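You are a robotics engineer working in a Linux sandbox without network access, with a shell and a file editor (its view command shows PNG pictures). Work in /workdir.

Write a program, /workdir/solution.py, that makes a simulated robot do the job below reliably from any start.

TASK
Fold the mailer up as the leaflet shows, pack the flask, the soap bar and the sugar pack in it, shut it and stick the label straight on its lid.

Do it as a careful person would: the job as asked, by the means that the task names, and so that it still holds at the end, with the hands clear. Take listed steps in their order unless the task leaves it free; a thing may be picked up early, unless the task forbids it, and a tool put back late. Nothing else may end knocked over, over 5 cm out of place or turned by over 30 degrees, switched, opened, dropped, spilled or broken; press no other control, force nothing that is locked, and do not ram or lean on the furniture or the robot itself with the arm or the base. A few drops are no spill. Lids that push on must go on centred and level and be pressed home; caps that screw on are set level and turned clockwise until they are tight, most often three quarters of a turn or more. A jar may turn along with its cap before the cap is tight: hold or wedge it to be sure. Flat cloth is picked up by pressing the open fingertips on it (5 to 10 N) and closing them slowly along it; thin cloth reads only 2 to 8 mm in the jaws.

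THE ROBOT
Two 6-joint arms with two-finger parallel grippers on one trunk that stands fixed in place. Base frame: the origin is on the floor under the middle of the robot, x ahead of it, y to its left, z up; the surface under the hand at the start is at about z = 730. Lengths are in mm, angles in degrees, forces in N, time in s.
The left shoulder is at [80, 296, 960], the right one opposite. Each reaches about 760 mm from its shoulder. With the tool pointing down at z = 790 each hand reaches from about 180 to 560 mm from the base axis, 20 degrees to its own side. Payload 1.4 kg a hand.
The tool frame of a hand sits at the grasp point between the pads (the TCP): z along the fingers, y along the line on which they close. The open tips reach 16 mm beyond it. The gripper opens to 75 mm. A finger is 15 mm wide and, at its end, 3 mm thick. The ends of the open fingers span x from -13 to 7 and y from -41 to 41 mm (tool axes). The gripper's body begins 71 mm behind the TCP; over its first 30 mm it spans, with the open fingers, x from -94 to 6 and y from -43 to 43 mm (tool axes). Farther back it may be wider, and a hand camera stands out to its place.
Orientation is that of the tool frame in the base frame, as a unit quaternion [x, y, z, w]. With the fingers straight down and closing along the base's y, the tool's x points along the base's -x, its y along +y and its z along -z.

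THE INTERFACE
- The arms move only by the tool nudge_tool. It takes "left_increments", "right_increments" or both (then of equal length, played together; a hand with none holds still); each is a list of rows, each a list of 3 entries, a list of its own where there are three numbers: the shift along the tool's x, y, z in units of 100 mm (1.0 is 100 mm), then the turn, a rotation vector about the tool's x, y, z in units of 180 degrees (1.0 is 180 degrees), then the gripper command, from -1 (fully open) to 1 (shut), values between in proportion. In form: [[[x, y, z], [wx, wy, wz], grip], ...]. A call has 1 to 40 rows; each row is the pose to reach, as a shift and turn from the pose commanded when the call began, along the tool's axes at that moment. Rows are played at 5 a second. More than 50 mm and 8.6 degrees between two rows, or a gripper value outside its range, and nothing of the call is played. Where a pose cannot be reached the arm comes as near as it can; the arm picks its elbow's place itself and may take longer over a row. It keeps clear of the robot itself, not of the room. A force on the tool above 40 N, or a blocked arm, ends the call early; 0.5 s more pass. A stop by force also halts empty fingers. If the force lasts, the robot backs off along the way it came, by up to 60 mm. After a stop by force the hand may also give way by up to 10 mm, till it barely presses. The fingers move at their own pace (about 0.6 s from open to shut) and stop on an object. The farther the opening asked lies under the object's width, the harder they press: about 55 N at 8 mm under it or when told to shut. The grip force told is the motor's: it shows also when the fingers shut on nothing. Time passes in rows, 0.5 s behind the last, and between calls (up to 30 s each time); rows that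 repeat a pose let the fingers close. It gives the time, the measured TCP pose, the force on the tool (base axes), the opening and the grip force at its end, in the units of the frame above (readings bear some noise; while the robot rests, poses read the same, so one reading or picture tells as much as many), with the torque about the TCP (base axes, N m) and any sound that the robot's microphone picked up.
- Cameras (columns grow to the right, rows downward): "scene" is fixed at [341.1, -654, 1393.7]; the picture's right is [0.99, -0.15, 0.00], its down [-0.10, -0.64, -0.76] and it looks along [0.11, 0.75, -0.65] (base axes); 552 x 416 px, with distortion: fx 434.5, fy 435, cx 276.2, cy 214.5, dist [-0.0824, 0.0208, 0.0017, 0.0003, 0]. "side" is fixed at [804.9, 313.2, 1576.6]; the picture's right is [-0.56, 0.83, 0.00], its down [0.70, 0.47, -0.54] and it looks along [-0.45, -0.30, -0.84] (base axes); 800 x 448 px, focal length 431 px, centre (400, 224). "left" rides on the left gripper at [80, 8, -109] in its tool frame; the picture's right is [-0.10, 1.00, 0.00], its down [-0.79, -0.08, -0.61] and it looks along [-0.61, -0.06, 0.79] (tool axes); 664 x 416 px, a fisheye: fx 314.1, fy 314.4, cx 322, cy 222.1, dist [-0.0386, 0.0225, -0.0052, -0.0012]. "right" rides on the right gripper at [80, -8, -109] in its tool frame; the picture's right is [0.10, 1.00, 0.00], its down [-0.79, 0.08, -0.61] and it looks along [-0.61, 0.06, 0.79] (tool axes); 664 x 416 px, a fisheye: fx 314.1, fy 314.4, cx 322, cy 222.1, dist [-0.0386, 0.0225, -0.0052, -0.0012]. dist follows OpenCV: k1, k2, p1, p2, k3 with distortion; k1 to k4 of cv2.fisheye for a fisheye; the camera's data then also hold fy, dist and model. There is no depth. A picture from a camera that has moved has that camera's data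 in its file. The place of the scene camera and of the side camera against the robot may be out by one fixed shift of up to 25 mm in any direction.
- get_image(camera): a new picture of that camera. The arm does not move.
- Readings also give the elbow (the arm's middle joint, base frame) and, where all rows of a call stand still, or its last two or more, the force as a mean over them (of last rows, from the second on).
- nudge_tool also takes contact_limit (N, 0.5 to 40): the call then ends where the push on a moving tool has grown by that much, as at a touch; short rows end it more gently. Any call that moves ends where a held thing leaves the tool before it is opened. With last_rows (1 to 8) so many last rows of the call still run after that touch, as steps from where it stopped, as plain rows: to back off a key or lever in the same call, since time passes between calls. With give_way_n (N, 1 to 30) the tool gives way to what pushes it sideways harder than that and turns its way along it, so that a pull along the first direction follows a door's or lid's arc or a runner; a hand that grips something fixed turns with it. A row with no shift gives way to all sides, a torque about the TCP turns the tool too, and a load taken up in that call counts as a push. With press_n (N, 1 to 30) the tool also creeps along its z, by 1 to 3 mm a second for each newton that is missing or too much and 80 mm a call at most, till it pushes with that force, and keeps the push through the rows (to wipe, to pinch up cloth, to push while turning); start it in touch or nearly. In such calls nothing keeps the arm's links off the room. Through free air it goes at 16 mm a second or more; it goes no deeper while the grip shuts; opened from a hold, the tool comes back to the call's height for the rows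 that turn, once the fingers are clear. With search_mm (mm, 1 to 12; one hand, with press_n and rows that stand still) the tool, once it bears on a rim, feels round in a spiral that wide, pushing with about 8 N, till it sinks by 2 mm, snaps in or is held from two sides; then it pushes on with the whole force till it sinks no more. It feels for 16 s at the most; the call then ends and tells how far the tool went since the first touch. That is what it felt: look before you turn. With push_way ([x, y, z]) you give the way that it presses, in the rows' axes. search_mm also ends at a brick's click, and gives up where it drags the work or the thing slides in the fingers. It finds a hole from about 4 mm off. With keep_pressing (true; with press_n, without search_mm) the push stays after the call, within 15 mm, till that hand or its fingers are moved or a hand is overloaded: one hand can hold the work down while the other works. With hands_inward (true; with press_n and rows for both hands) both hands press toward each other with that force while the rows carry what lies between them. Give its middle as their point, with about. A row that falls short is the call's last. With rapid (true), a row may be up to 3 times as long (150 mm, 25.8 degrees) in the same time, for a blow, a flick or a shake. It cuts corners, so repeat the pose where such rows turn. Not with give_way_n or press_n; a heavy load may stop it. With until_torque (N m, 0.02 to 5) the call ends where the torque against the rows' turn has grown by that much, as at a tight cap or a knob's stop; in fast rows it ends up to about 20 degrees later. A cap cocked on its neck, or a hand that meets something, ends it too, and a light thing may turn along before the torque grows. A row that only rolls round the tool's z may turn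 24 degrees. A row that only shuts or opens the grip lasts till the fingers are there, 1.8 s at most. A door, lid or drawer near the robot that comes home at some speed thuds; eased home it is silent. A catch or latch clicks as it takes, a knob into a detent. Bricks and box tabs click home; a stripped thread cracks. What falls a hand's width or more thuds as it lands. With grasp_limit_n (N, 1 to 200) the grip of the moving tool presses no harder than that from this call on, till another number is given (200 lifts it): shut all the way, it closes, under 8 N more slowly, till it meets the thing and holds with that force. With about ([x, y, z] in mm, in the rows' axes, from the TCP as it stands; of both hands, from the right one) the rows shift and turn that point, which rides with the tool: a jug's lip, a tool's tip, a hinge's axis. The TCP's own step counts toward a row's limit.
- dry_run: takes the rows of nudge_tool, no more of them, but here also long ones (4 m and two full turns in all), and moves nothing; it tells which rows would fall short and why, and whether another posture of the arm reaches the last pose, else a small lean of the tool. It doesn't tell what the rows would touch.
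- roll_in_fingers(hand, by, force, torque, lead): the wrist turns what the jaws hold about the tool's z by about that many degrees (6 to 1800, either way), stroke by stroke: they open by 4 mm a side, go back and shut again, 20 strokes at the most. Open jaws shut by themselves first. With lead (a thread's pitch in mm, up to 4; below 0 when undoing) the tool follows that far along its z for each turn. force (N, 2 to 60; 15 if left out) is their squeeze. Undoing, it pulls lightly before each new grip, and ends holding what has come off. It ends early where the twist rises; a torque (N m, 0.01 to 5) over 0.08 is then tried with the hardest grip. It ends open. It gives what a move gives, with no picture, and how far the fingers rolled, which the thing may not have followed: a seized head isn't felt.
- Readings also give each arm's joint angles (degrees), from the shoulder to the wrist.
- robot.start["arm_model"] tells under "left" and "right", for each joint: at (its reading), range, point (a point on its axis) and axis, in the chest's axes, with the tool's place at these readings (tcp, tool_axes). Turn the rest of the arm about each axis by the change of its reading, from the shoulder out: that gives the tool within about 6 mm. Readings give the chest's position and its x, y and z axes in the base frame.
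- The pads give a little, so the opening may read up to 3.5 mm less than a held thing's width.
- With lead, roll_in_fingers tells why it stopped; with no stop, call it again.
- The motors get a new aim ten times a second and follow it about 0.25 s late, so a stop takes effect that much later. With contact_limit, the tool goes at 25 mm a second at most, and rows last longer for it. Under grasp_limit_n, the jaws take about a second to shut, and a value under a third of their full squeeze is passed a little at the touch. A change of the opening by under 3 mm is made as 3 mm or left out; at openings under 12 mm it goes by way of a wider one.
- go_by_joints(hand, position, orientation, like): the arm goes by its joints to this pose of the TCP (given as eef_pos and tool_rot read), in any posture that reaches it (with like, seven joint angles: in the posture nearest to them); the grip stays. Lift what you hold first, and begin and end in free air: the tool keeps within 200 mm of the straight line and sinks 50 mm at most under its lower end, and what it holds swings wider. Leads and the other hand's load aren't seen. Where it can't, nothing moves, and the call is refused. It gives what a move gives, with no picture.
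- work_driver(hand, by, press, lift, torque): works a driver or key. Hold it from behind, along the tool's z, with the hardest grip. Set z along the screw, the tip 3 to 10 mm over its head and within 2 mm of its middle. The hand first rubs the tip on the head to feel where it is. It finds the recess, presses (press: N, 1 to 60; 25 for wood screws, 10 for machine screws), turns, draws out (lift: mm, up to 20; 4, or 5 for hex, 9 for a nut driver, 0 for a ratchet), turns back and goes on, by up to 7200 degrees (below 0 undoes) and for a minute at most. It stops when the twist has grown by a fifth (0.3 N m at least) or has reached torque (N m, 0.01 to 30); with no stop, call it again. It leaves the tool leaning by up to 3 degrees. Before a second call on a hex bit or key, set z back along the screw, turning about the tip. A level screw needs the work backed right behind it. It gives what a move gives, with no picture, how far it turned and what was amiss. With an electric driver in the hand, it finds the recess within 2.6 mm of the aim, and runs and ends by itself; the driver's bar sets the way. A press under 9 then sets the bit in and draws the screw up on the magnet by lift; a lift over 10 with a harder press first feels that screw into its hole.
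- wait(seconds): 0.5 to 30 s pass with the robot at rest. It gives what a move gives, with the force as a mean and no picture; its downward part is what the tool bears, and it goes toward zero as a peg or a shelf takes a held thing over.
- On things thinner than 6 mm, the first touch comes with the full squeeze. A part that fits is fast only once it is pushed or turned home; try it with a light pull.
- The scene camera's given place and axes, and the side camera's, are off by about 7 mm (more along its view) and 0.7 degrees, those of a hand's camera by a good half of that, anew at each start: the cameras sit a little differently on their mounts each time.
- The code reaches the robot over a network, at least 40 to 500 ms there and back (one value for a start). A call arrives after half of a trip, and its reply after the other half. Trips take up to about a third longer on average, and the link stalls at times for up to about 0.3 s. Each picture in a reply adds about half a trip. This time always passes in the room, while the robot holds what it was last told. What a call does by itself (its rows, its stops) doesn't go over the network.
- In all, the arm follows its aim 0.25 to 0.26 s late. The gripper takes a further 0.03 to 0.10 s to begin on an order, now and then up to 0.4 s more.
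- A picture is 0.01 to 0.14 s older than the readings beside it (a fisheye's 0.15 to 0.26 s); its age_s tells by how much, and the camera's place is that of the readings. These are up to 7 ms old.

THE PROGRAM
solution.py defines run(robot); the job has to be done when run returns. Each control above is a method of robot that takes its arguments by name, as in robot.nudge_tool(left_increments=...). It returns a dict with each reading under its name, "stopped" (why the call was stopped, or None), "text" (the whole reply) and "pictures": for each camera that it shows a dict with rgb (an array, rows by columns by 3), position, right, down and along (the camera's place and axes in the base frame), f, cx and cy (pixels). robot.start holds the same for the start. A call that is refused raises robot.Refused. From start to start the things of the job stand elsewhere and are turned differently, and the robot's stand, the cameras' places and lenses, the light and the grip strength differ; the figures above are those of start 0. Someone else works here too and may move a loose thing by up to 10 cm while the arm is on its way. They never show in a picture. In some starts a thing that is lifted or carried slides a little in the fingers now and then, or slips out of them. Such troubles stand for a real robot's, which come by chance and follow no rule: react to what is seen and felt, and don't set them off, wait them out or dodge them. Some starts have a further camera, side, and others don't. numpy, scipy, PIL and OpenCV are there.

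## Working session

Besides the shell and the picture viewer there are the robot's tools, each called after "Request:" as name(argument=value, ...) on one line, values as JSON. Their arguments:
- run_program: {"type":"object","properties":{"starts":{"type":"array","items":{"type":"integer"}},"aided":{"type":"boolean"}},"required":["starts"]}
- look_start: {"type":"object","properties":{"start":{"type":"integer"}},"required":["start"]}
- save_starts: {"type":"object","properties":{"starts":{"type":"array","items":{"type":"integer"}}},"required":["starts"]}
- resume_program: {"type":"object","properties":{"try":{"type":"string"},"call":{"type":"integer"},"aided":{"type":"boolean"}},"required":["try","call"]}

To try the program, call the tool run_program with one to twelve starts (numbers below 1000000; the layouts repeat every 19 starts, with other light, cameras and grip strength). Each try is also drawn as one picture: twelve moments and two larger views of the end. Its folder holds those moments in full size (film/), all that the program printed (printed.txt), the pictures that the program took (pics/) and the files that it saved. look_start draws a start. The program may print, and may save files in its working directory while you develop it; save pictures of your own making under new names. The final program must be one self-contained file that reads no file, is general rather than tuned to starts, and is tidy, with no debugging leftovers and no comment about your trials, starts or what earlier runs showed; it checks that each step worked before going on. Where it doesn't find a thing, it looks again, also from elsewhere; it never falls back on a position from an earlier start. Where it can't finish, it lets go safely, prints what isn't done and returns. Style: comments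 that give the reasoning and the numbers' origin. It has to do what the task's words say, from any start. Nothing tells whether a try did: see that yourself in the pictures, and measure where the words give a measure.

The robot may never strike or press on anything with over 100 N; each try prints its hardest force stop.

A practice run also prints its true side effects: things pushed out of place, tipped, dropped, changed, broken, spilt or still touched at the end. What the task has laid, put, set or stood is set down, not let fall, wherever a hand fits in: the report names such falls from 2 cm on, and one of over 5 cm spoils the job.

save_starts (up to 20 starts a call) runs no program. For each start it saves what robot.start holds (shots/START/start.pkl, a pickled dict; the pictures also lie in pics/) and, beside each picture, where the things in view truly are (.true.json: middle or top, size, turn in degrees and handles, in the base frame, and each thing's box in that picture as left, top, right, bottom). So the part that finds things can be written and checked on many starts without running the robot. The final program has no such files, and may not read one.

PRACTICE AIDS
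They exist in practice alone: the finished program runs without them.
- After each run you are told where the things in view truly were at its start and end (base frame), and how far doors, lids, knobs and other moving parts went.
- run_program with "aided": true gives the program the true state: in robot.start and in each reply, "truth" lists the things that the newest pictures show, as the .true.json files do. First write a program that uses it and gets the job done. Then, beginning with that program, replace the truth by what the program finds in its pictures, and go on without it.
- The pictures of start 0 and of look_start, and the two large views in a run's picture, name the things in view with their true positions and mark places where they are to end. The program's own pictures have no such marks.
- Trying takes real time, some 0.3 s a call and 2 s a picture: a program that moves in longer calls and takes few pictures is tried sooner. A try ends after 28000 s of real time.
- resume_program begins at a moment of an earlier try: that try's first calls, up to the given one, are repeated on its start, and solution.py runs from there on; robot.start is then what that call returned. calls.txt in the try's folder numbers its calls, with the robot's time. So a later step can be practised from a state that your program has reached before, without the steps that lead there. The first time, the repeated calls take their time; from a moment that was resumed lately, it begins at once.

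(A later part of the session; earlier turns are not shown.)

```bash
cd /workdir && export OMP_NUM_THREADS=1; python3 /tmp/bt.py 96 | cut -c1-150; python3 /tmp/cc.py 96:28 444 448 M 'right outer,right top,right inner'; python3 /tmp/fs.py 88 | cut -c1-170;  python3 /tmp/fs.py 87 | cut -c1-170; python3 /tmp/fs.py 86 | cut -c1-170; python3 /tmp/cc.py 96:49 335 339 M front; python3 - <<'EOF'
import sys; sys.path.insert(0,'/workdir/tools')
from fast import *
L=rawlog('96:63')
for n in (616,617,618,642): print(n,[l for l in L[n][2]['text'].split('\n') if 'reach' in l])
print(L[0][2]['arm_model']['left']['range'])
EOF
python3 /tmp/cc.py 96:63 611 618 'sugar pack'
```

```text
96:21  426 l |149,35 w56 37/-2/39 |147,39 w3 f34 41/16/2 |167,2 w2 0/64/6 |164,3 w3 0/95/25 |139,55 w2 51/58/6 |159,34 w2 26/65/5
96:21  466 r |152,33 w56 34/-2/41 |149,37 w3 f53 37/19/0 |167,2 w2 0/64/4 |165,3 w3 0/98/21 |144,51 w2 46/63/6 |159,34 w2 26/65/5
96:22  482 l |149,36 w56 36/-2/40 |149,39 w4 f18 40/12/7 |168,1 w2 0/64/5 |165,3 w3 0/99/20 |142,54 w2 50/59/5 |159,35 w2 28/63/5
96:22  522 r |151,35 w56 36/-2/39 |152,35 w3 f52 36/22/0 |168,1 w2 0/64/4 |164,2 w3 0/98/22 |139,54 w2 52/57/5 |158,35 w2 29/63/5
96:24  386 l |150,35 w56 36/-2/41 |148,40 w3 f60 42/15/1 |165,3 w5 3/84/-18 |165,3 w2 0/108/8 |141,54 w2 51/60/4 |159,36 w2 29/65/3
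96:24  426 r |151,34 w56 35/-2/40 |153,34 w6 f10 35/2/25 |166,1 w7 2/54/18 |166,3 w3 0/96/23 |142,54 w2 51/55/8 |160,36 w2 29/60/7
96:27  500 l |152,33 w56 36/-2/40 |149,38 w3 f51 41/14/1 |168,1 w2 0/65/3 |165,3 w3 0/95/24 |143,53 w2 50/59/6 |160,34 w2 28/64/5
96:27  551 r |153,34 w56 36/-2/39 |153,33 w3 f51 32/25/1 |166,1 w3 0/73/-3 |163,3 w2 0/114/2 |143,53 w2 47/64/3 |160,33 w2 25/68/3
96:28  402 l |151,33 w56 37/-2/38 |148,38 w4 f31 40/14/3 |165,2 w6 2/70/0 |166,4 w2 0/107/12 |140,55 w2 53/56/5 |160,36 w2 29/63/4
96:28  455 r |151,35 w56 35/-2/40 |152,34 w6 f12 36/3/23 |165,2 w8 2/61/13 |166,4 w2 0/87/2
96:34  443 l |150,34 w56 36/-2/41 |147,38 w3 f59 41/17/1 |167,0 w2 0/66/3 |165,3 w3 0/96/24 |139,54 w2 53/57/4 |157,36 w2 30/62/4
96:34  483 r |149,37 w56 38/-2/39 |149,38 w3 f24 40/17/4 |168,1 w2 0/64/5 |166,3 w3 0/100/18 |142,54 w2 51/59/4 |160,36 w2 29/64/4
96:45  386 l |150,35 w56 36/-2/38 |144,41 w3 f56 45/12/2 |164,1 w5 1/85/-14 |164,3 w2 0/108/10 |141,54 w2 51/60/3 |157,36 w2 28/65/3
96:45  426 r |152,31 w56 36/-2/38 |152,35 w3 f56 36/20/0 |166,-0 w4 1/76/-8 |164,3 w2 0/111/6 |140,54 w2 52/58/4 |159,35 w2 29/64/4
96:49  501 l |150,33 w56 36/-2/39 |146,41 w3 f50 46/9/1 |168,0 w2 0/63/5 |166,3 w3 0/99/20 |141,55 w2 51/58/5 |160,36 w2 29/63/5
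96:49  552 r |151,32 w56 36/-2/39 |149,38 w3 f51 41/15/1 |168,1 w2 0/64/4 |165,3 w3 0/97/22 |142,53 w2 50/59/5 |159,35 w2 28/63/5
96:51  433 l |151,34 w57 36/-2/39 |150,36 w3 f58 38/19/1 |168,1 w2 0/66/3 |165,3 w3 0/96/24 |142,53 w2 51/58/6 |158,36 w2 30/62/5
96:51  484 r |151,34 w57 36/-2/39 |150,37 w3 f58 38/19/0 |167,1 w2 0/65/4 |164,3 w3 0/99/20 |139,55 w2 52/57/5 |157,35 w2 29/63/4
96:56  420 l |150,35 w56 37/-2/39 |148,39 w3 f51 41/15/1 |167,1 w2 0/64/4 |164,3 w3 0/98/21 |139,55 w2 52/57/5 |158,35 w2 28/64/5
96:56  524 r |154,30 w56 32/-2/42 |153,32 w3 f51 31/24/1 |165,1 w4 0/74/-4 |162,4 w2 0/114/2 |143,52 w2 48/63/4 |159,33 w2 25/68/4
96:63  361 l |152,33 w56 36/-2/39 |150,36 w3 f51 38/19/2 |168,-2 w2 0/66/4 |166,1 w3 0/95/25 |139,53 w2 52/56/6 |159,31 w2 26/66/5
96:63  412 r |150,34 w56 37/-2/38 |150,36 w3 f51 38/20/2 |167,-0 w2 0/66/3 |165,1 w3 0/95/25 |140,53 w2 51/57/5 |158,34 w2 30/62/5
96:74  344 l |150,33 w56 36/-2/38 |144,42 w2 f58 46/8/1 |164,4 w6 4/82/-15 |169,8 w2 2/74/2
96:74  386 r |151,32 w56 35/-2/40 |149,38 w3 f56 40/18/0 |166,1 w2 0/70/-2 |163,4 w2 0/104/14 |142,54 w2 49/60/5 |160,34 w2 26/66/5
444 r nu 7 tip [151   1  35] told [144   6  33] w56 g0 F [-4 -5  3] q [ 36  29 130 -12  71  47]  [35, -2, 40]
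445 r nu 10 tip [152   2  34] told [149   4  35] w6 g12 F [-2 -2  3] q [ 36  29 130 -12  72  47]  [36, 3, 23]
446 r nu 13 tip [165   0   2] told [193 -18 -24] w8 g19 F [-3 -4 10] q [ 39  34 123  -2  80  45]  [2, 61, 13]
447 r nu 23 tip [166   1   4] told [166   1   4] w2 g50 F [4 4 2] q [ 46  41 104  27  96  48] STOP [0, 87, 2]
448 r go 0 tip [166   2   5] told [166   1   4] w2 g50 F [0 0 2] q [ 46  41 104  27  96  48]  [0, 87, 2]
88:30 430 nudge_tool ['left_increments'] stopped in row 9 (left hand): the force on the tool passed its limit at 52 N (the readings are from after the stop); the commande
86:37 1474 nudge_tool ['left_increments', 'grasp_limit_n'] stopped in row 3 (left hand): the force on the tool passed its limit at 81 N (the readings are from after the s
335 r nu 5 tip [-88 -90  20] told [-83 -90   7] w75 g0 F [0 0 3] q [ 62  41 102   7  89  -5]  [0]
336 r nu 5 tip [-88 -90   4] told [-83 -92 -11] w75 g0 F [ 0 -2  5] q [ 62  44 102   5  89  -5]  [0]
337 r nu 6 tip [-83 -92   0] told [  -2 -107  -60] w75 g0 F [ 1 -1 17] q [ 62  44 102   6  88  -4]  [0]
338 r nu 9 tip [-82 -90   0] told [   3 -106  -65] w67 g8 F [-3 -1 19] q [ 62  44 102   6  88  -4]  [0]
339 r nu 11 tip [-88 -74  27] told [-88 -74  27] w63 g0 F [-1 -1  3] q [43 56 84 23 39 -1] STOP [0]
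616 ["left hand out of reach, approached as far as the arm can: row 1 (row 1: the arm would meet the robot's body; short by 5.0 mm and 4.0 degrees)"]
617 ["left hand out of reach, approached as far as the arm can: row 1 (row 1: the arm would meet the robot's body; short by 8.0 mm and 7.0 degrees)"]
618 ["left hand out of reach, approached as far as the arm can: row 1 (row 1: the arm would meet the robot's body; short by 7.0 mm and 6.0 degrees)"]
642 ["left hand out of reach, approached as far as the arm can: row 1 (row 1: the arm would meet the robot's body; short by 14.0 mm and 8.0 degrees)"]
[[-148.0, 173.0], [-88.0, 118.0], [0.0, 0.0], [2.0, 175.0], [-88.0, 88.0], [2.0, 178.0], [-118.0, 118.0]]
611 r nu 19 tip [ 309 -381  957] told [ 303 -380  958] w75 g0 F [ 7 -1  3] q [-14   7  98  73  94 -16]  [284 348 740] 79.0 0
612 l nu 9 tip [242 389 824] told [238 393 819] w75 g0 F [ 1 -1  2] q [-19  12 127  46  94 -16]  [284 348 740] 79.0 0
613 get_image left
614 l nu 12 tip [236 355 864] told [237 351 862] w75 g0 F [3 2 2] q [-17 -24 145  39  86 -14]  [284 348 740] 79.0 0
615 get_image left
616 l nu 20 tip [237 353 864] told [236 352 860] w75 g0 F [2 2 2] q [-17 -24 145  39  86 -12]  [284 348 740] 79.0 0
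617 l nu 19 tip [238 353 864] told [236 352 859] w71 g0 F [-1  2  2] q [-17 -24 145  39  86 -12]  [284 348 740] 79.0 0
618 l nu 19 tip [238 353 864] told [236 352 859] w71 g0 F [-1  1  3] q [-17 -24 145  39  86 -12]  [284 348 740] 79.0 0
```

```bash
cd /workdir && export OMP_NUM_THREADS=1; python3 /tmp/sl.py 096_start49 | awk -F'[][]' '$2>=850' | cut -c1-140; python3 /tmp/sh3.py 96 | cut -c1-260
```

```text
[851] DONE 16 fold_flaps 3s
[851] site 387 62 -83 c0
[851] front wall right 45 34 0
[858] look r 103 off[-4 2 1] M[387, 63] -84 t0 fw=90 tf=58
[863] left wing 180 -18 1 0
[875] look l 0 off[17 0 -6] lw~96 li~0 WRONG lw96/29 li0/5 M[366, 66, 732] -77 t1 fw=91
[878] look slr 169 off[-2 2 0] lw~96 li~0 WRONG lw12/29 M[366, 66, 732] -77 t1 fw=91
[881] Trouble with folding the left wing: the left wing panel stands at 12 degrees, not 88 or more
[889] look ls 384 li~0 tu~63 lw~12 rw~94 WRONG tu139/56 M[362, 59] -74 t0 fw=90 l=1 tf=56
[894] look rs 327 li~4 tu~139 lw~23 rw~94 WRONG tu141/57 M[362, 59] -74 t0 fw=90 tf=56
[894] site 360 59 -73 c0
[894] front wall right 45 34 1
[896] look r 146 WRONG tu142/57 M[362, 59] -74 t0 fw=90 tf=56
[901] left wing 175 -20 -1 0
[903] look l 205 WRONG tu144/57 M[360, 59] -74 t0 fw=89
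[913] look l 112 lw~96 li~0 M[360, 58] -73 t0 fw=89
[916] DONE 17 fold_left_wing 6s
[916] site 358 62 -74 c0
[917] lid 20 1
[919] look l 0 off[-41 82 7] WRONG tu144/78 M[399, -20] -81 t0 fw=89 l=3 tf=78
[922] look slr 304 off[-1 1 0] WRONG tu145/78 M[399, -20] -81 t0 fw=89 l=3 tf=78
[924] look l 72 WRONG tu146/65 M[400, -21] -82 t0 l=2 tf=65
[944] look ls 0 off[34 8 -1] li~6 tu~66 WRONG li53/6 tu66/76 M[364, -27] -81 t0 fw=89 l=5 tf=76
[947] look slr 574 off[-1 1 -0] li~6 tu~66 M[364, -27] -81 t0 fw=89 l=5 tf=76
[947] Trouble with shutting the lid: the lid panel stands at 7 degrees, not 85 or more
[954] look ls 414 li~7 tu~74 lw~92 rw~95 WRONG tu137/76 M[364, -27] -81 t0 fw=89 l=5 tf=76
[959] look rs 406 li~6 tu~137 lw~90 rw~94 WRONG tu141/76 M[364, -27] -81 t0 fw=89 l=5 tf=76
[959] site 362 -26 -81 c0
[960] lid 20 1
[962] look l 0 WRONG tu141/79 M[365, -29] -81 t0 l=8 tf=78
[965] look slr 362 WRONG tu140/79 M[365, -29] -81 t0 l=8 tf=78
[987] look ls 396 li~91 tu~88 WRONG tu86/97 M[357, -30] -81 t0 fw=89 l=81 tf=96
[987] label 0 28 0 0
[987] DONE 18 close 9s
[990] find labe 0.81 [1 -1 -1]
[990] label 0 28 0 0
[1013] look r 110 off[-5 1 1] WRONG tu86/96 M[360, -30] -81 t0 fw=89 l=82 tf=95
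[1013] find labe 0.39 [-15 230 -151]
[1016] find labe 0.54 [143 300 28]
[1016] DONE 19 put_label_on 3s
[1019] find labe 0.39 [-14 230 -152]
[1022] find labe 0.53 [142 301 29]
[1022] laid label right -90 20 1
[1071] look r 106 WRONG tu86/97 M[359, -30] -81 t0 fw=89 l=82 tf=96
[1071] find labe 0.36 [-23 236 -26]
[1074] find labe 0.53 [140 300 29]
[1074] DONE 20 stick_label 3s
[1075] MARK end
96:21  819 M363,65,-88 tu70 li0 b90 |10,190 6/74 |8,179 7/87 |9,168 7/103 |15,161 7/116 |11,161 9/116 |-2,154 15/116 |-19,140 26/116 |-35,121 39/115 |-54,79 68/108 |-58,70 73/102 |-59,68 74/102 d3
96:22  830 M378,-6,-98 tu58 li1 b90 |9,192 8/67 |9,182 8/82 |10,172 8/99 |15,162 8/116 |9,161 9/116 |10,161 9/116 |3,157 12/116 |-15,144 23/116 |-33,124 38/116 |-55,76 71/107 |-58,72 73/102
96:24  698 M356,-5,-90 tu62 li0 b90 |9,192 6/68 |9,180 7/85 |10,170 7/100 |15,162 6/116 |14,162 8/116 |-4,155 17/112 d2 |-23,139 29/112 d2 |-38,120 42/112 d2 |-53,87 63/105 d4 |-57,74 70/103 d4 |-72,64 69/104 d4
96:27  872 M361,71,-76 tu61 li0 b90 |10,189 6/72 |9,181 7/82 |9,170 8/99 |15,162 7/113 |13,160 8/116 |-4,154 17/112 |-21,137 29/114 |-36,117 42/114 |-50,86 63/108 |-53,75 69/106 |-53,75 69/106
96:28  790 M363,85,-90 tu72 li0 b89 |7,189 5/75 |6,180 6/87 |8,168 6/103 |16,158 5/120 |16,155 5/126 |6,150 10/126 |-12,137 22/126 |-26,120 35/125 |-52,73 72/113 |-59,72 72/103 d3 |-58,72 72/102 d3
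96:34  759 M361,-60,-87 tu63 li1 b90 |11,193 6/70 |7,182 8/81 |8,172 8/97 |14,163 7/113 |17,159 5/123 |5,152 9/124 |-11,139 21/124 |-25,124 33/124 |-46,76 67/121 |-50,73 69/115 |-66,67 65/104 d-2
96:45  691 M378,22,-87 tu64 li-1 b90 |12,192 6/70 |8,180 8/84 |10,171 8/101 |14,163 8/116 |14,164 8/116 |-2,155 15/116 |-19,141 27/115 |-34,123 39/115 |-49,100 58/108 d4 |-54,79 70/106 d5 |-58,73 72/102 d5
96:49  928 M400,-21,-82 tu118 li6 b90 |7,182 5/86 |7,177 6/88 |11,166 5/105 |17,158 5/119 |16,138 3/140 |9,133 9/140 d-2 |6,123 10/142 d-19 |9,107 12/141 d-36 |2,90 25/141 d-36 |1,74 34/140 d-36 |-18,63 32/92 d-36
96:51  770 M361,38,-90 tu59 li0 b89 |11,193 6/65 |8,179 8/84 |9,168 8/101 |15,160 7/118 |18,156 3/125 |8,151 8/125 |-9,139 20/125 |-24,123 32/125 |-49,69 74/119 |-56,75 70/103 d5 |-69,67 65/104 d4
96:56  890 M341,71,-92 tu65 li0 b90 |10,192 5/72 |6,180 7/84 |8,170 7/99 |13,162 6/114 |12,161 8/116 |-4,155 16/112 |-21,139 28/114 |-36,120 41/113 |-51,88 62/109 |-55,71 70/106 d2 |-69,67 66/104
96:63  780 M396,-15,-94 tu68 li0 b90 |7,190 7/72 |7,182 6/81 |8,170 6/100 |14,162 6/114 |11,153 6/125 |2,149 10/126 |-15,136 22/126 |-30,120 34/125 |-52,78 65/118 |-54,72 69/115 |-67,67 64/104
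96:74  676 M344,12,-96 tu62 li0 b90 |10,192 6/69 |8,180 7/85 |9,169 8/103 |16,161 7/120 |14,156 5/124 |5,151 9/125 |-12,139 22/124 |-27,122 34/124 |-49,74 70/119 |-54,75 69/109 d2 |-68,64 67/104 d3
```

```bash
cd /workdir && export OMP_NUM_THREADS=1; sed -n '/the label$/,$p' src/pack.py; python3 /tmp/cc.py 96:49 991 1004 label; grep -h "find labe\|] label " runs/096_start*/log.txt | sed 's/find labe//; s/\.//2g' | cut -d']' -f2- | tr -s ' ' | tr '\n' ';' | cut -c1-2500
```

```text
    # ------------------------------------------------------------ the label

    LABEL_SPOT = np.array([12, 3, 64.0])        # the leaflet has it a little right of the lid's middle
    # The camera's side, and the hand's lean to the front and pitch. The more it leans, the less the label is bent.
    LABEL_GRIPS = [(bearing, lean, pitch) for lean in (50, 42, 35, 28, 23) for bearing, pitch in ((0, 0), (180, 0), (180, -30), (180, -44))]

    @staticmethod
    def lower_tip(grip, opening):
        bearing, _, pitch = grip
        return np.array([5 * np.sign(pitch), cos(bearing) * opening / 2, 16])

    def peeling_path(self, grip):
        """The hand's poses and openings. The lower fingertip gets under the half of the label that stands out from the feeder, and
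        lifts it about the peel bar (at Y = -2) into the pads' plane. Jaws that closed on it as it lies would wring it off the bar."""
        bearing, lean, pitch = grip
        L, R, wide = self.things['label'].T, rot('x', lean) @ upright(bearing, pitch), 28 / sin(lean)
        steps = (-35, -20, wide), (-15, -20, wide), (-15, -2, 20), (-8, 5.5, 0)
        return [(L @ pose([0, Y, Z], R) @ pose(-self.lower_tip(grip, opening)), opening) for Y, Z, opening in steps]

    def laying_pose(self, grip, Y, Z, opening=0, lean=45):
        """The lower fingertip this far from where it holds the laid label."""
        bearing, _, pitch = grip
        R = rot('x', min(lean, 45 - abs(pitch) / 4)) @ upright(bearing, pitch)
        return self.at(self.LABEL_SPOT + [0, Y - 12, Z], R, self.lower_tip(grip, opening))

    def pinning_pose(self, grip, opening):
        """The hand leaning back a little, so that the upper fingertip stands on the laid label."""
        return self.laying_pose(grip, -opening * cos(8), opening * sin(8), opening, -8)

    def choose_label_grip(self):
        def rating(*grip):
            keys = self.peeling_path(grip)
            keys += [(pose(60 * UP) @ T, opening) for T, opening in keys[::3]]
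            keys += [(self.laying_pose(grip, 7, 70), 0), (self.laying_pose(grip, 0, 3), 0),
                     (self.pinning_pose(grip, 0), 0), (self.pinning_pose(grip, 45), 45)]
            return self.rate(nearer(self.things['label'].T), keys, cards=[card] * len(keys), but=['label'])

        card = self.card()
        return self.choose(self.LABEL_GRIPS, rating, 'the label')

    def take_label(self):
        """Pinch the label's free edge and peel it off the feeder."""
        self.locate('label')
        L, grip = self.things['label'].T, self.choose_label_grip()
        hand, (path, openings) = nearer(L), zip(*self.peeling_path(grip))
        self.travel(hand, pose(60 * UP) @ path[0], openings[0])
        self.verify(hand, 'label')
        self.creep(hand, path[0], 30 * UP)
        self.go(hand, *path, opening=openings, speed=3, grasp_limit_n=200, hold=4)
        self.go(hand, pose(28 * UP - 18 * L[:3, 1]) @ path[-1], speed=4)
        self.held = 'label', hand, grip
        self.go(hand, pose(60 * UP) @ path[-1])

    def lay_label(self, hand, grip):
        """Let the far edge touch first and lower the label on to the lid. It sticks to the lower finger and
        would swing about on it, so the upper one pins it down before the jaws open."""
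        self.approach(hand, lambda: self.laying_pose(grip, 7, 70))
        self.creep(hand, self.laying_pose(grip, 7, 25), 30 * UP)
        self.go(hand, self.laying_pose(grip, 2, 12), self.laying_pose(grip, 0, 4), speed=4)
        self.unload()
        self.go(hand, self.laying_pose(grip, 0, 3), push=-2.5 * UP)
        self.go(hand, self.laying_pose(grip, 0, 2, 0, 20), self.pinning_pose(grip, 0), push=-4 * UP, speed=6)
        for opening in (0, 45):
            self.go(hand, self.pinning_pose(grip, opening), opening=[opening], push=-7 * UP, speed=4, hold=4)
        self.go(hand, self.here(hand))
        self.go(hand, self.laying_pose(grip, -45, 30, 45, 15), speed=8)

    def find_label(self, hand):
        """The label's pose on the lid."""
        for slants in ((10, 30, 45), (35, 45)):
            picture = self.peer(hand, apply(self.tracker.M, self.LABEL_SPOT), 190, slants)
            self.look(hand)
            score, T = find(picture, LOOKS['label'][1:], self.tracker.M @ pose(self.LABEL_SPOT), 60, CARD_COLOUR)
            if score > 0.5:
                return square_up(picture, T)
        raise Failure('the label is not to be seen on the lid')

    def press_label(self, L):
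        """Press the label down all over, a fingertip's width at a time. Rubbing would drag the box along."""
        spots = [(X * way, Y) for Y, way in ((0, 1), (-16, -1), (16, 1)) for X in (0, 17, 34, -17, -34)]

        def place(bearing, pitch, spot):
            return L @ pose([*spot, 0], upright(bearing, pitch)) @ pose([-5 * np.sign(pitch), 0, -16])

        def rating(hand, *touch):
            corners = [place(*touch, (X, Y)) for X in (-34, 34) for Y in (-16, 16)]
            return self.rate(hand, [(T, 0, TIP) for T in corners] + [(pose(30 * UP) @ T, 0) for T in corners])

        hand, *touch = self.choose([(hand, bearing, pitch) for pitch in (0, 20, 40) for hand in (nearer(L), other(nearer(L)))
                                    for bearing in (-90, 0, 180, 90)], rating, 'the laid label')
        self.park(other(hand))
        self.travel(hand, pose(30 * UP) @ place(*touch, spots[0]), 0)
        for spot in spots:
            T = place(*touch, spot)
            self.go(hand, pose(15 * UP) @ T, T, speed=8)
            self.go(hand, T, push=-7 * UP)
            self.go(hand, T, pose(15 * UP) @ T, speed=5)
991 r nu 14 tip [ 275 -297  863] told [ 276 -299  863] w59 g0 F [4 0 1] q [ 25 -23 153  30 108 -48]  [ 283 -303  805] -111.0 0
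992 get_image right
993 r nu 2 tip [ 267 -302  827] told [ 270 -302  823] w59 g0 F [0 0 2] q [ 24 -16 157  21 109 -48]  [ 283 -303  805] -111.0 0
994 r nu 5 tip [ 272 -299  813] told [ 270 -301  809] w59 g0 F [ 1 -2  2] q [ 25 -12 159  14 109 -48]  [ 283 -303  805] -111.0 0
995 r nu 5 tip [ 273 -299  799] told [ 271 -301  796] w59 g0 F [ 0 -1  4] q [ 25  -8 162   7 109 -48]  [ 283 -303  805] -111.0 0
996 r nu 33 tip [ 275 -298  813] told [ 276 -300  816] w0 g40 F [ 2 -1 -3] q [ 24 -12 160  12 108 -48]  [ 300 -309  805] -109.0 0
997 r nu 11 tip [ 259 -291  842] told [ 263 -290  848] w0 g40 F [ 1 -1 -5] q [ 29 -22 158  26 110 -43]  [ 300 -309  805] -109.0 0
998 r nu 4 tip [ 277 -299  876] told [ 279 -297  880] w0 g40 F [-1  1 -4] q [ 24 -25 150  34 109 -48]  [ 300 -309  805] -109.0 0
999 r nu 13 tip [355 -39 868] told [359 -32 870] w0 g39 F [-2 -6  1] q [ 59  15 127   6 121 -49]  [ 300 -309  805] -109.0 0
1000 get_image right
1001 r nu 1 tip [353 -41 852] told [350 -43 845] w0 g40 F [1 0 2] q [ 59  17 128   4 122 -48]  [ 300 -309  805] -109.0 0
1002 r nu 5 tip [354 -40 837] told [353 -45 829] w0 g40 F [0 0 2] q [ 59  20 129   0 122 -48]  [ 300 -309  805] -109.0 0
1003 r nu 5 tip [353 -40 819] told [350 -43 811] w0 g39 F [1 0 3] q [ 60  23 129  -3 122 -48]  [ 300 -309  805] -109.0 0
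1004 r nu 9 tip [350 -40 802] told [343 -45 790] w0 g39 F [ 0 -2  4] q [ 60  26 131  -9 123 -47]  [ 300 -309  805] -109.0 0
 0.84 [ 6 -2 0]; label 0 50 0 0.3; 0.84 [ 4 2 -0]; label 0 50 0 0.3; 0.93 [0 2 0]; 0.89 [ 2 1 -179]; 0.90 [ 2 0 -179]; 0.84 [2 1 0]; label 0 50 0 1; 0.86 [3 3 1]; label 0 50 0 1; 0.95 [ 1 3 -0]; 0.95 [ 3 -0 -0]; 0.95 [ 2 0 -0]; 0.73 [-5 -3 2]; label 0 42 0 0.9; 0.73 [-5 0 2]; label 0 42 0 0.8; 0.94 [ 0 1 -1]; 0.93 [ 0 2 -1]; 0.93 [ 0 2 -1]; 0.78 [2 2 0]; label 0 50 0 0.6; 0.83 [-1 2 -0]; label 0 50 0 0.6; 0.92 [ 2 1 -1]; 0.92 [4 0 0]; 0.93 [ 2 -0 0]; 0.81 [-2 -1 -0]; label 0 50 0 -0.1; 0.82 [-0 3 -1]; label 0 50 0 -0.1; 0.94 [ 2 -1 -1]; 0.91 [ 2 -1 0]; 0.92 [ 2 -1 0]; 0.78 [-2 2 -1]; label 180 28 -30 0.3; 0.77 [ 3 3 -4]; label 180 28 -30 0.3; 0.95 [ 1 2 -0]; 0.95 [ 0 3 -0]; 0.95 [2 3 0]; 0.78 [-4 1 -3]; label 0 28 0 0.9; 0.84 [-3 5 -2]; label 0 28 0 0.9; 0.93 [-1 3 -1]; 0.90 [ 2 1 180]; 0.91 [ 0 0 180]; 0.78 [-0 -1 -0]; label 0 28 0 0.9; 0.81 [ 1 -1 -1]; label 0 28 0 0.9; 0.39 [ -15 230 -151]; 0.54 [143 300 28]; 0.39 [ -14 230 -152]; 0.53 [142 301 29]; 0.36 [-23 236 -26]; 0.53 [140 300 29]; 0.81 [ 1 -0 -1]; label 0 23 0 0.7; 0.82 [-0 -0 -1]; label 0 23 0 0.7; 0.94 [-0 -0 0]; 0.92 [ 4 -2 1]; 0.93 [ 3 -2 1]; 0.73 [ 1 2 -11]; label 0 50 0 0.2; 0.79 [ 3 1 -3]; label 0 50 0 0.2; 0.95 [ 2 1 -0]; 0.90 [ 2 1 180]; 0.91 [ 2 1 -180]; 0.80 [2 1 2]; label 0 23 0 1; 0.79 [0 5 0]; label 0 23 0 1; 0.96 [3 1 0]; 0.94 [3 1 0]; 0.95 [2 0 1]; 0.76 [-2 3 -4]; label 0 50 0 0.4; 0.76 [ 0 2 -3]; label 0 50 0 0.4; 0.95 [-1 -0 -0]; 0.84 [ 0 -0 -180]; 0.85 [ 3 -1 -180];
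```

```bash
cd /workdir && export OMP_NUM_THREADS=1; cat /tmp/lb.py | head -30; python3 /tmp/lb.py 96 | cut -c1-220; cat /tmp/lp.py | head -20; python3 /tmp/lp.py 96:49:992 96:51:$(python3 - <<'EOF'
import re
l=[x for x in open('/workdir/runs/096_start51/log.txt') if '] label ' in x][-1]; print(int(re.match(r'\[(\d+)',l)[1])+2)
EOF
); sed -n '/def locate/,/def find_leaflet/p;/def verify/,/^$/p' src/pack.py
```

```text
import sys,re; sys.path.insert(0,'/workdir/tools')
from fast import *
def f(run):
    R=Run(run); out=[]; k=lines(run,'DONE (18|1) ')
    if not k: return
    for n,l in lines(run,r'\] label \d'):
        if n<=k[-1][0]: continue
        s=f'{run:6s}{l} '; TT=R.TT[n-R.n0]; L0=TT['label']; R.ref(n)
        Lp=R.G@pose(L0['centre'],rot('z',L0['yaw']))
        s+=str(np.round(L0['centre']))+f" y{L0['yaw']:.0f} "+[x[1][x[1].index('labe')+4:] for x in lines(run,'find labe') if x[0]==n][-1]+'\n   '
        for i in range(n+1,n+11):
            if i not in R.S or R.S[i][3]!='nudge_tool' or R.hand(i)!='right': continue
            ang,ex,r,nm,kw=R.S[i]; a=R.b.arms['right']; set_state(R.b,ex); T=inv(Lp)@a.true_pose(np.array(r['right_joint angles'])[a.USED],0)
            t=R.TT[i-R.n0]['label']
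            if i>n+3: s+=f" |{apply(T,TIP).round()} w{r['right_grip_width']} L{apply(inv(Lp)@R.G,t['centre']).round()}{t.get('tilt')} y{t['yaw']-L0['yaw']:.0f}"
        out.append(s)
    return '\n'.join(out[:2])
each(f,sys.argv[1] if len(sys.argv)==2 else sys.argv[1:])
96:21 [845] label 0 50 0 0.3 [ 368. -313.  805.] y-117  0.84 [ 4.  2. -0.]
    |[ -7. -22.  10.] w36.9 L[-0.  0. -0.]0 y0 |[ -2. -24.  -8.] w36.9 L[-0.  0. -0.]0 y0 |[-3. -8.  5.] w0.0 L[0. 1. 6.]6 y0 |[ -5. -26.  35.] w0.0 L[ -0. -17.  28.]33 y-1 |[-5. -6. 72.] w0.0 L[-2.  1. 64.]42 y0 |[-326.
96:22 [856] label 0 50 0 1 [ 549. -324.  805.] y-121  0.86 [3. 3. 1.]
    |[ -7. -19.  11.] w36.4 L[-0.  0.  0.]0 y0 |[ -6. -22.  -7.] w36.4 L[-0.  0.  0.]0 y0 |[-2. -7.  3.] w0.0 L[-0.  0.  6.]2 y1 |[ -6. -26.  31.] w0.0 L[ -2. -20.  25.]32 y1 |[-5. -4. 68.] w0.0 L[-3.  1. 63.]31 y1 |[-17
96:24 [719] label 0 42 0 0.8 [ 388. -403.  805.] y-102  0.73 [-5.  0.  2.]
    |[ -0. -25.   6.] w42.0 L[0. 0. 0.]0 y0 |[ -0. -24.  -6.] w42.0 L[0. 0. 0.]0 y0 |[ -1. -10.   8.] w0.2 L[0. 3. 8.]14 y1 |[ -1. -24.  41.] w0.2 L[  2. -12.  35.]35 y1 |[  0. -10.  73.] w0.2 L[ 2.  1. 66.]35 y1 |[-372.
96:27 [898] label 0 50 0 0.6 [ 375. -287.  805.] y-125  0.83 [-1.  2. -0.]
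    |[ -5. -23.   8.] w36.6 L[0. 0. 0.]0 y0 |[ -4. -22.  -8.] w36.6 L[0. 0. 0.]0 y0 |[-2. -7.  4.] w0.0 L[0. 1. 6.]4 y0 |[ -3. -26.  33.] w0.0 L[  1. -17.  27.]32 y0 |[-3. -7. 69.] w0.0 L[ 0.  0. 63.]31 y0 |[-276. -210. 
96:28 [816] label 0 50 0 -0.1 [ 378. -180.  805.] y-91  0.82 [-0.  3. -1.]
    |[ -1. -23.   6.] w36.7 L[0. 0. 0.]0 y0 |[ -1. -21.  -6.] w36.7 L[0. 0. 0.]0 y0 |[-3. -4.  7.] w0.3 L[-0.  3.  7.]9 y-3 |[ -2. -23.  35.] w0.3 L[  2. -17.  28.]33 y-3 |[-3. -2. 72.] w0.3 L[-0.  4. 65.]33 y-3 |[-258. 
96:34 [780] label 180 28 -30 0.3 [ 243. -300.  805.] y-65  0.77 [ 3.  3. -4.]
    |[ -9. -10.   9.] w60.0 L[0. 0. 0.]0 y0 |[-8. -9. -4.] w60.0 L[0. 0. 0.]0 y0 |[-8. -5. 11.] w0.6 L[-2.  3. 12.]29 y-2 |[ -6. -25.  37.] w0.4 L[  1. -21.  26.]61 y-1 |[-5. -8. 69.] w0.4 L[ 3. -6. 58.]62 y-1 |[-163.  2
96:45 [717] label 0 28 0 0.9 [ 304. -356.  805.] y-110  0.84 [-3.  5. -2.]
    |[ -3. -14.   7.] w59.2 L[ 0.  0. -0.]0 y0 |[ -4. -13.  -6.] w59.2 L[ 0.  0. -0.]0 y0 |[-7. -8.  9.] w0.2 L[ 1.  5. 10.]18 y-1 |[ -6. -29.  36.] w0.2 L[  3. -19.  28.]53 y-2 |[-4. -9. 69.] w0.2 L[ 3.  0. 61.]53 y-2 |
96:49 [990] label 0 28 0 0.9 [ 283. -303.  805.] y-111  0.81 [ 1. -1. -1.]
    |[  0. -12.   8.] w59.2 L[0. 0. 0.]0 y0 |[ -0. -11.  -6.] w59.2 L[0. 0. 0.]0 y0 |[ -2. -10.   8.] w0.0 L[-0. 18.  0.]0 y2 |[ -3. -27.  37.] w0.0 L[-0. 18.  0.]0 y2 |[-2. -7. 71.] w0.0 L[-0. 18.  0.]0 y2 |[-272.  -26.
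96:51 [791] label 0 23 0 0.7 [ 279. -311.  805.] y-106  0.82 [-0. -0. -1.]
    |[ 2. -8.  7.] w72.0 L[ 0.  0. -0.]0 y0 |[-0. -3. -6.] w72.0 L[ 0.  0. -0.]0 y0 |[-2. -7. 10.] w0.4 L[-2. -1. 15.]66 y0 |[ -1. -27.  36.] w0.6 L[ -0. -25.  35.]67 y0 |[ -1. -10.  66.] w0.4 L[ 1. -9. 65.]67 y1 |[-347.
96:56 [911] label 0 50 0 0.2 [ 403. -198.  805.] y-64  0.79 [ 3.  1. -3.]
    |[ -2. -35.  12.] w36.3 L[-0.  0. -0.]0 y0 |[ -0. -31.   2.] w36.3 L[-0.  0. -0.]0 y0 |[ -2. -25.  -4.] w36.3 L[-0.  0. -0.]0 y0 |[ 0. -7.  8.] w0.2 L[0. 5. 8.]14 y0 |[ -0. -22.  42.] w0.2 L[ -1. -12.  37.]29 y0 |[-2
96:63 [801] label 0 23 0 1 [ 301. -401.  805.] y-102  0.79 [0. 5. 0.]
    |[-2. -9.  4.] w71.9 L[0. 0. 0.]0 y0 |[-4. -2. -6.] w71.9 L[0. 0. 0.]0 y0 |[-3. -1. 12.] w0.3 L[-1.  4. 15.]65 y0 |[ -2. -25.  35.] w0.3 L[ -1. -26.  32.]66 y0 |[-3. -7. 64.] w0.3 L[-0. -8. 61.]67 y0 |[-391.    2.   
96:74 [697] label 0 50 0 0.4 [ 462. -276.  805.] y-110  0.76 [ 0.  2. -3.]
    |[ -0. -27.   6.] w36.0 L[ 0.  0. -0.]0 y0 |[ -3. -25.  -6.] w36.0 L[ 0.  0. -0.]0 y0 |[ -1. -11.   3.] w0.0 L[0. 0. 6.]2 y0 |[ -3. -27.  35.] w0.0 L[ -1. -16.  29.]32 y0 |[-3. -7. 73.] w0.0 L[-4.  2. 68.]31 y0 |[-22
import sys; sys.path.insert(0,'/workdir/tools')
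from lib import *
ims=[]
for spec in sys.argv[1:]:
    run,n=spec.rsplit(':',1); n=int(n)
    L=sum([pickle.load(open(f,'rb')) for f in sorted(glob.glob(folder(run)+'/log?.pkl'))],[]); n0=int(open(folder(run)+'/solution.py').read().split('\nN0 = ')[-1].split('\n')[0])
    nm,kw,r,ex=L[n-n0]; assert nm=='get_image',(spec,[(i+n0) for i in range(n-n0-5,n-n0+6) if L[i][0]=='get_image'])
    im=cv2.imdecode(np.frombuffer(r['pictures'][kw['camera']]['rgb'],np.uint8),1)[::-1,::-1,::-1]
    im=np.ascontiguousarray(im[110:400,150:520]); cv2.putText(im,spec,(3,14),0,0.5,(255,255,0),1); ims.append(im)
save(sheet(ims,3))
    def locate(self, name):
        """Have a close look at a thing, which may have been moved by 100 mm. Glare can hide it from one view,
        so each look is from elsewhere; after two in vain the whole table is searched."""
        for k, slants in enumerate(((10, 30, 45), (35, 45), (20, 30, 45), (45, 35), (0, 20, 40))):
            thing = self.things[name]
            picture = self.peer(nearer(thing.T), thing.T[:3, 3], slants=slants)
            score, T = find(picture, LOOKS[name], thing.T, 130)
            if score > (0.35 if near(T, thing.T, 12, 8) else 0.55):
                moved, thing.T = gap(thing.T, T)[0], square_up(picture, T) if name == 'label' else T
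                if moved < 30:
                    return
            elif k % 2:
                self.survey([name])
        raise Failure(f'the {name} cannot be made out')

    def verify(self, hand, name):
    def verify(self, hand, name):
        """Make sure that a thing is still there, now that the hand has come to it. If it was missed
        """Make sure that a thing is still there, now that the hand has come to it. If it was missed
        at this very place before and has been found there again, it is the hand's shadow that hides it."""
        at this very place before and has been found there again, it is the hand's shadow that hides it."""
        thing, missed = self.things[name], self.missed
        thing, missed = self.things[name], self.missed
        score, T = match(self.picture(hand), LOOKS[name], thing.T, 30, 2, np.arange(-16, 16.1, 4))
        score, T = match(self.picture(hand), LOOKS[name], thing.T, 30, 2, np.arange(-16, 16.1, 4))
        if score < 0.2 or not near(T, thing.T, 14, 10):
        if score < 0.2 or not near(T, thing.T, 14, 10):
            self.missed = thing.T
            self.missed = thing.T
            self.check(near(missed, thing.T, 8, 6), f'the {name} is no longer where it was')
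            self.check(near(missed, thing.T, 8, 6), f'the {name} is no longer where it was')


    # ------------------------------------------------------------ sliding

    def slide(self, name, goal):
        """Press two fingertips on an item and draw it to the goal. They hold twice as well as the table (friction 0.7 against 0.35)."""
        def place(bearing, pitch, t):
            return between(T, goal, t) @ pose([-3, 0, 0], upright(bearing, pitch)) @ pose([-5 * np.sign(pitch), 0, -16])

        def rating(hand, *touch):
            keys = [(place(*touch, t), opening, TIP) for t in (0, 1)] + [(pose(50 * UP) @ place(*touch, t), opening) for t in (0, 1)]
            return self.rate(hand, keys, cards=[card] * 4, but=[name])

        T, card, opening, force = self.things[name].T, self.card(), 24, 6
        hand, *touch = self.choose([(hand, bearing, pitch) for pitch in (0, 25, 45, -20) for hand in (nearer(T), other(nearer(T)))
                                    for bearing in range(-90, 270, 45)], rating, f'the {name}')
        self.park(other(hand))
        self.travel(hand, pose(50 * UP) @ place(*touch, 0), opening)
        self.verify(hand, name)
        self.creep(hand, place(*touch, 0), 36 * UP)
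        self.go(hand, place(*touch, 0), push=-force * UP)
        way = unit(place(*touch, 1)[:3, 3] - place(*touch, 0)[:3, 3])
        self.go(hand, *[place(*touch, t) for t in (0.25, 0.5, 0.75, 1)], speed=8, push=force * (0.3 * way - UP))
        self.go(hand, place(*touch, 1))
        self.go(hand, pose(50 * UP) @ place(*touch, 1))

    def sweep(self, site):
        """The mailer's poses on its way to the site: straight, or round a corner if the feeder is in the way."""
        M = self.tracker.M
        shift = site[:3, 3] - M[:3, 3]
        ways = [[between(A, B, t) for A, B in ((M, corner), (corner, site)) for t in (0.5, 1)]
                for corner in (between(M, site, 0.5), pose(shift * [0, 1, 0]) @ M, pose(shift) @ M, pose(-shift) @ site)]
        return self.best(ways, lambda *way: min(map(self.clearance, way[:-1])) / 4)[0]

    def shift(self, site):
        """Draw the mailer to the site by a panel that stands."""
        self.clear_way(self.sweep(site))
        if not near(self.tracker.M, site, 7, 2.5):
            move = site @ inv(self.tracker.M)
            hand = self.hold_front(HANDS, (30, 65), move) if self.tracker.angles['front'] > 66 else self.hold_ear(move)
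            self.go(hand, *[M @ inv(self.tracker.M) @ self.here(hand) for M in self.sweep(site)], speed=8)
            self.tracker.put(site)
            self.let_go(hand)
            self.look(hand, 'scene', moved=8)

    def work_area(self, sites):
        """The card's points as the mailer passes these poses. While its sides are open, the hands need the whole flat blank's room."""
        angles = self.tracker.angles if self.tracker.angles['left outer'] > 80 else {}
        return np.vstack([card_points(M, angles) for M in sites])

    def clear_way(self, sites):
        """Slide aside the items that lie where the mailer is to go."""
        self.clear(self.work_area(sites), ITEMS)

    def clear(self, area, names):
        for name in 3 * names:
            if name in self.things and self.things[name].distance(area).min() < self.margin:
                self.locate(name)
                if self.things[name].distance(area).min() < self.margin:
                    self.set_aside(name, area, names)

    def set_aside(self, name, area, movable, suits=lambda goal: 1):
        """Slide an item, by the shortest free way, to a place that lies off this area and suits.
        Where there is none, the other movable items make room first."""
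        thing, card, tree = self.things[name], self.card(), cKDTree(area)
        movable = tuple(one for one in movable if one != name)

        def room(T, but):
            points = apply(T, thing.skin())
            return min(card.query(points, distance_upper_bound=60)[0].min(),
                       *[one.distance(points).min() for key, one in self.things.items() if key not in (name, *but)])

        def rating(goal, but=()):
            score = (tree.query(apply(goal, thing.skin()), distance_upper_bound=90)[0].min() - self.margin - 6) / 15
            if score > 0:
                score = min(score, (room(goal, but) - 12) / 8)
            if score < 0 or min(room(T, but) for T in way(goal)) < min(room(thing.T, but) - 2, 8):
                return -1
            return min(score, suits(goal))

        def way(goal):
            return [between(thing.T, goal, t) for t in np.linspace(0.1, 1, 10)]

        x, y = thing.T[:2, 3]
        goals = [pose(thing.T[:3, 3] + length * rot('z', heading)[:, 0], rot('z', turn) @ thing.T[:3, :3])
                 for length in range(30, 260, 25) for turn in (0, 35, -35, 70, -70) for heading in range(0, 360, 20)]
        goals = [(T,) for T in goals if min(x - 5, 290) < T[0, 3] < 570 and 130 < T[1, 3] * np.sign(y) < self.aside]      # within reach
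        (goal,), score = self.best(goals, rating)
        if score < 0:
            goal, = self.choose(goals, lambda T: rating(T, movable), f'a free place for the {name}')
            self.clear(np.vstack([area] + [apply(T, thing.skin()) for T in way(goal)[2:]]), movable)
        self.slide(name, goal)
        thing.T = goal
        self.locate(name)

    # ------------------------------------------------------------ packing

    # Where each item goes in the box (X, Y), and how far it leans as it is set down: the fingers
    # thicken by 20 degrees towards the hand and would else meet the side walls.
    BERTHS = {'soap bar': (54, 10, -15), 'sugar pack': (-53, 10, 15), 'flask': (0, 5, 0)}
    # From which end the hand comes, and how far it is pitched to keep its body off the standing lid.
    GRIPS = ((1, 33), (-1, 33), (1, 40), (-1, 40))

    @staticmethod
    def grip(way, pitch):
        """The hand's pose in an item's frame, with the jaws across its width."""
        return pose([0, 0, -9], upright(90 + 90 * way, pitch)) @ pose([0, 0, -11])

    def berth(self, name, way, pitch):
        (X, Y, lean), (_, half, height) = self.BERTHS[name], np.abs(BOUNDS[name][0])
        item = pose([X, Y, CARD + abs(sin(lean)) * half], rot('y', lean) @ rot('z', 90 * way)) @ pose(height * UP)
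        return self.tracker.M @ item @ self.grip(way, pitch)

    def rate_grip(self, name, T, card, *grip):
        T = T @ self.grip(*grip)
        return min(self.rate(nearer(T), [(T, 70), (pose(60 * UP) @ T, 70)], cards=[card] * 2, but=[name]),
                   card.query(apply(T, both(ROUGH_FINGER, 70)), distance_upper_bound=30)[0].min() / 10 - 1)

    def rate_berth(self, hand, name, *grip):
        return self.rate(hand, [(self.berth(name, *grip), 50)], but=ITEMS)

    def take(self, name):
        """Pick an item up, after sliding it to a better place if need be."""
        def ease(T):
            return max(self.rate_grip(name, T, card, *grip) for grip in self.GRIPS) - 0.15

        card = self.card()
        self.locate(name)
        for _ in range(3):
            if ease(self.things[name].T) < 0:
                self.set_aside(name, self.work_area([self.tracker.M]), ITEMS, ease)
        thing = self.things[name]
        hand = nearer(thing.T)
        grip = self.choose(self.GRIPS, lambda *grip: min(self.rate_grip(name, thing.T, card, *grip), self.rate_berth(hand, name, *grip)),
                           f'the {name}')
        arm, T = self.arms[hand], thing.T @ self.grip(*grip)
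        self.travel(hand, pose(60 * UP) @ T, 70)
        self.verify(hand, name)
        self.creep(hand, T, 40 * UP)
        self.go(hand, T, opening=0, grasp_limit_n=10, hold=8)       # gentle enough for a light carton
        self.check(abs(arm.width - 2 * thing.high[1]) < 5, f'the {name} is not properly in the jaws')
        arm.load, self.held, self.lifted = apply(inv(self.grip(*grip)), thing.skin()), (name, hand, grip), name
        self.go(hand, pose(50 * UP) @ T, speed=10)

    def unload(self):
        self.held = None
        for arm in self.arms.values():
            arm.load = np.zeros((0, 3))

    def put_back(self):
        """Set the item that is being carried down where it was taken, unless it has slipped out."""
        name, hand, grip = self.held
        if self.arms[hand].width > 35 and self.arms[hand].squeeze > 3:
            T = self.things[name].T @ self.grip(*grip)
            self.travel(hand, pose(50 * UP) @ T)
            self.go(hand, T, speed=8)
            self.unload()
            self.let_go(hand, 70)
        self.unload()

    def lies_in_box(self, hand, name):
        middle = self.tracker.M @ pose([0, 0, CARD - BOUNDS[name][0][2]])
        for slants in ((15, 25, 35), (30, 40)):
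            score, T = find(self.peer(hand, middle[:3, 3], 240, slants), LOOKS[name], middle, 90, CARD_COLOUR)
            if score > 0.4 and np.all(np.abs(apply(inv(middle), T[:3, 3])[:2]) < (82, 42)):
                return True
        return False

    def pack(self, name):
        """Put an item into the box. One that has slipped out of the jaws may have landed there."""
        hand = nearer(self.things[name].T)
        if self.lifted != name or not self.lies_in_box(hand, name):
            self.take(name)
            self.set_in(*self.held)
            self.check(self.lies_in_box(hand, name), f'the {name} does not lie in the box')
        del self.things[name]

    def set_in(self, name, hand, grip):
        arm, X = self.arms[hand], self.BERTHS[name][0]

        def above(Y, share=1.0):
            return share * self.tracker.M[:3, :3] @ [-X / 3, Y, 85]

        self.approach(hand, lambda: pose(above(-5)) @ self.berth(name, *grip))
        T = self.berth(name, *grip)
        self.creep(hand, T, above(-5, 0.6))
        self.check(arm.width > 35, f'the {name} has slipped out of the jaws')
        self.unload()
        self.go(hand, T, push=-2 * UP)
        T = pose(6 * self.tracker.M[:3, 1]) @ T
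        self.go(hand, T, speed=3)
        self.go(hand, T, opening=arm.width + 7, hold=4)
        self.go(hand, pose(above(-25)) @ T, speed=12)
        self.look(hand, moved=4)

    # ------------------------------------------------------------ the label

    LABEL_SPOT = np.array([12, 3, 64.0])        # the leaflet has it a little right of the lid's middle
    # The camera's side, and the hand's lean to the front and pitch. The more it leans, the less the label is bent.
    LABEL_GRIPS = [(bearing, lean, pitch) for lean in (50, 42, 35, 28, 23) for bearing, pitch in ((0, 0), (180, 0), (180, -30), (180, -44))]

    @staticmethod
    def lower_tip(grip, opening):
        bearing, _, pitch = grip
        return np.array([5 * np.sign(pitch), cos(bearing) * opening / 2, 16])

    def peeling_path(self, grip):
        """The hand's poses and openings. The lower fingertip gets under the half of the label that stands out from the feeder, and
        lifts it about the peel bar (at Y = -2) into the pads' plane. Jaws that closed on it as it lies would wring it off the bar."""
        bearing, lean, pitch = grip
        L, R, wide = self.things['label'].T, rot('x', lean) @ upright(bearing, pitch), 28 / sin(lean)
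        steps = (-35, -20, wide), (-15, -20, wide), (-15, -2, 20), (-8, 5.5, 0)
        return [(L @ pose([0, Y, Z], R) @ pose(-self.lower_tip(grip, opening)), opening) for Y, Z, opening in steps]

    def laying_pose(self, grip, Y, Z, opening=0, lean=45):
        """The lower fingertip this far from where it holds the laid label."""
        bearing, _, pitch = grip
        R = rot('x', min(lean, 45 - abs(pitch) / 4)) @ upright(bearing, pitch)
        return self.at(self.LABEL_SPOT + [0, Y - 12, Z], R, self.lower_tip(grip, opening))

    def pinning_pose(self, grip, opening):
        """The hand leaning back a little, so that the upper fingertip stands on the laid label."""
        return self.laying_pose(grip, -opening * cos(8), opening * sin(8), opening, -8)

    def choose_label_grip(self):
        def rating(*grip):
            keys = self.peeling_path(grip)
            keys += [(pose(60 * UP) @ T, opening) for T, opening in keys[::3]]
            keys += [(self.laying_pose(grip, 7, 70), 0), (self.laying_pose(grip, 0, 3), 0),
                     (self.pinning_pose(grip, 0), 0), (self.pinning_pose(grip, 45), 45)]
            return self.rate(nearer(self.things['label'].T), keys, cards=[card] * len(keys), but=['label'])

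        card = self.card()
        return self.choose(self.LABEL_GRIPS, rating, 'the label')

    def take_label(self):
        """Pinch the label's free edge and peel it off the feeder."""
        self.locate('label')
        L, grip = self.things['label'].T, self.choose_label_grip()
        hand, (path, openings) = nearer(L), zip(*self.peeling_path(grip))
        self.travel(hand, pose(60 * UP) @ path[0], openings[0])
        self.verify(hand, 'label')
        self.creep(hand, path[0], 30 * UP)
        self.go(hand, *path, opening=openings, speed=3, grasp_limit_n=200, hold=4)
        self.go(hand, pose(28 * UP - 18 * L[:3, 1]) @ path[-1], speed=4)
        self.held = 'label', hand, grip
        self.go(hand, pose(60 * UP) @ path[-1])

    def lay_label(self, hand, grip):
        """Let the far edge touch first and lower the label on to the lid. It sticks to the lower finger and
        would swing about on it, so the upper one pins it down before the jaws open."""
        self.approach(hand, lambda: self.laying_pose(grip, 7, 70))
        self.creep(hand, self.laying_pose(grip, 7, 25), 30 * UP)
        self.go(hand, self.laying_pose(grip, 2, 12), self.laying_pose(grip, 0, 4), speed=4)
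        self.unload()
        self.go(hand, self.laying_pose(grip, 0, 3), push=-2.5 * UP)
        self.go(hand, self.laying_pose(grip, 0, 2, 0, 20), self.pinning_pose(grip, 0), push=-4 * UP, speed=6)
        for opening in (0, 45):
            self.go(hand, self.pinning_pose(grip, opening), opening=[opening], push=-7 * UP, speed=4, hold=4)
        self.go(hand, self.here(hand))
        self.go(hand, self.laying_pose(grip, -45, 30, 45, 15), speed=8)

    def find_label(self, hand):
        """The label's pose on the lid."""
        for slants in ((10, 30, 45), (35, 45)):
            picture = self.peer(hand, apply(self.tracker.M, self.LABEL_SPOT), 190, slants)
            self.look(hand)
            score, T = find(picture, LOOKS['label'][1:], self.tracker.M @ pose(self.LABEL_SPOT), 60, CARD_COLOUR)
            if score > 0.5:
                return square_up(picture, T)
        raise Failure('the label is not to be seen on the lid')

    def press_label(self, L):
        """Press the label down all over, a fingertip's width at a time. Rubbing would drag the box along."""
        spots = [(X * way, Y) for Y, way in ((0, 1), (-16, -1), (16, 1)) for X in (0, 17, 34, -17, -34)]

        def place(bearing, pitch, spot):
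            return L @ pose([*spot, 0], upright(bearing, pitch)) @ pose([-5 * np.sign(pitch), 0, -16])

        def rating(hand, *touch):
            corners = [place(*touch, (X, Y)) for X in (-34, 34) for Y in (-16, 16)]
            return self.rate(hand, [(T, 0, TIP) for T in corners] + [(pose(30 * UP) @ T, 0) for T in corners])

        hand, *touch = self.choose([(hand, bearing, pitch) for pitch in (0, 20, 40) for hand in (nearer(L), other(nearer(L)))
                                    for bearing in (-90, 0, 180, 90)], rating, 'the laid label')
        self.park(other(hand))
        self.travel(hand, pose(30 * UP) @ place(*touch, spots[0]), 0)
        for spot in spots:
            T = place(*touch, spot)
            self.go(hand, pose(15 * UP) @ T, T, speed=8)
            self.go(hand, T, push=-7 * UP)
            self.go(hand, T, pose(15 * UP) @ T, speed=5)
```

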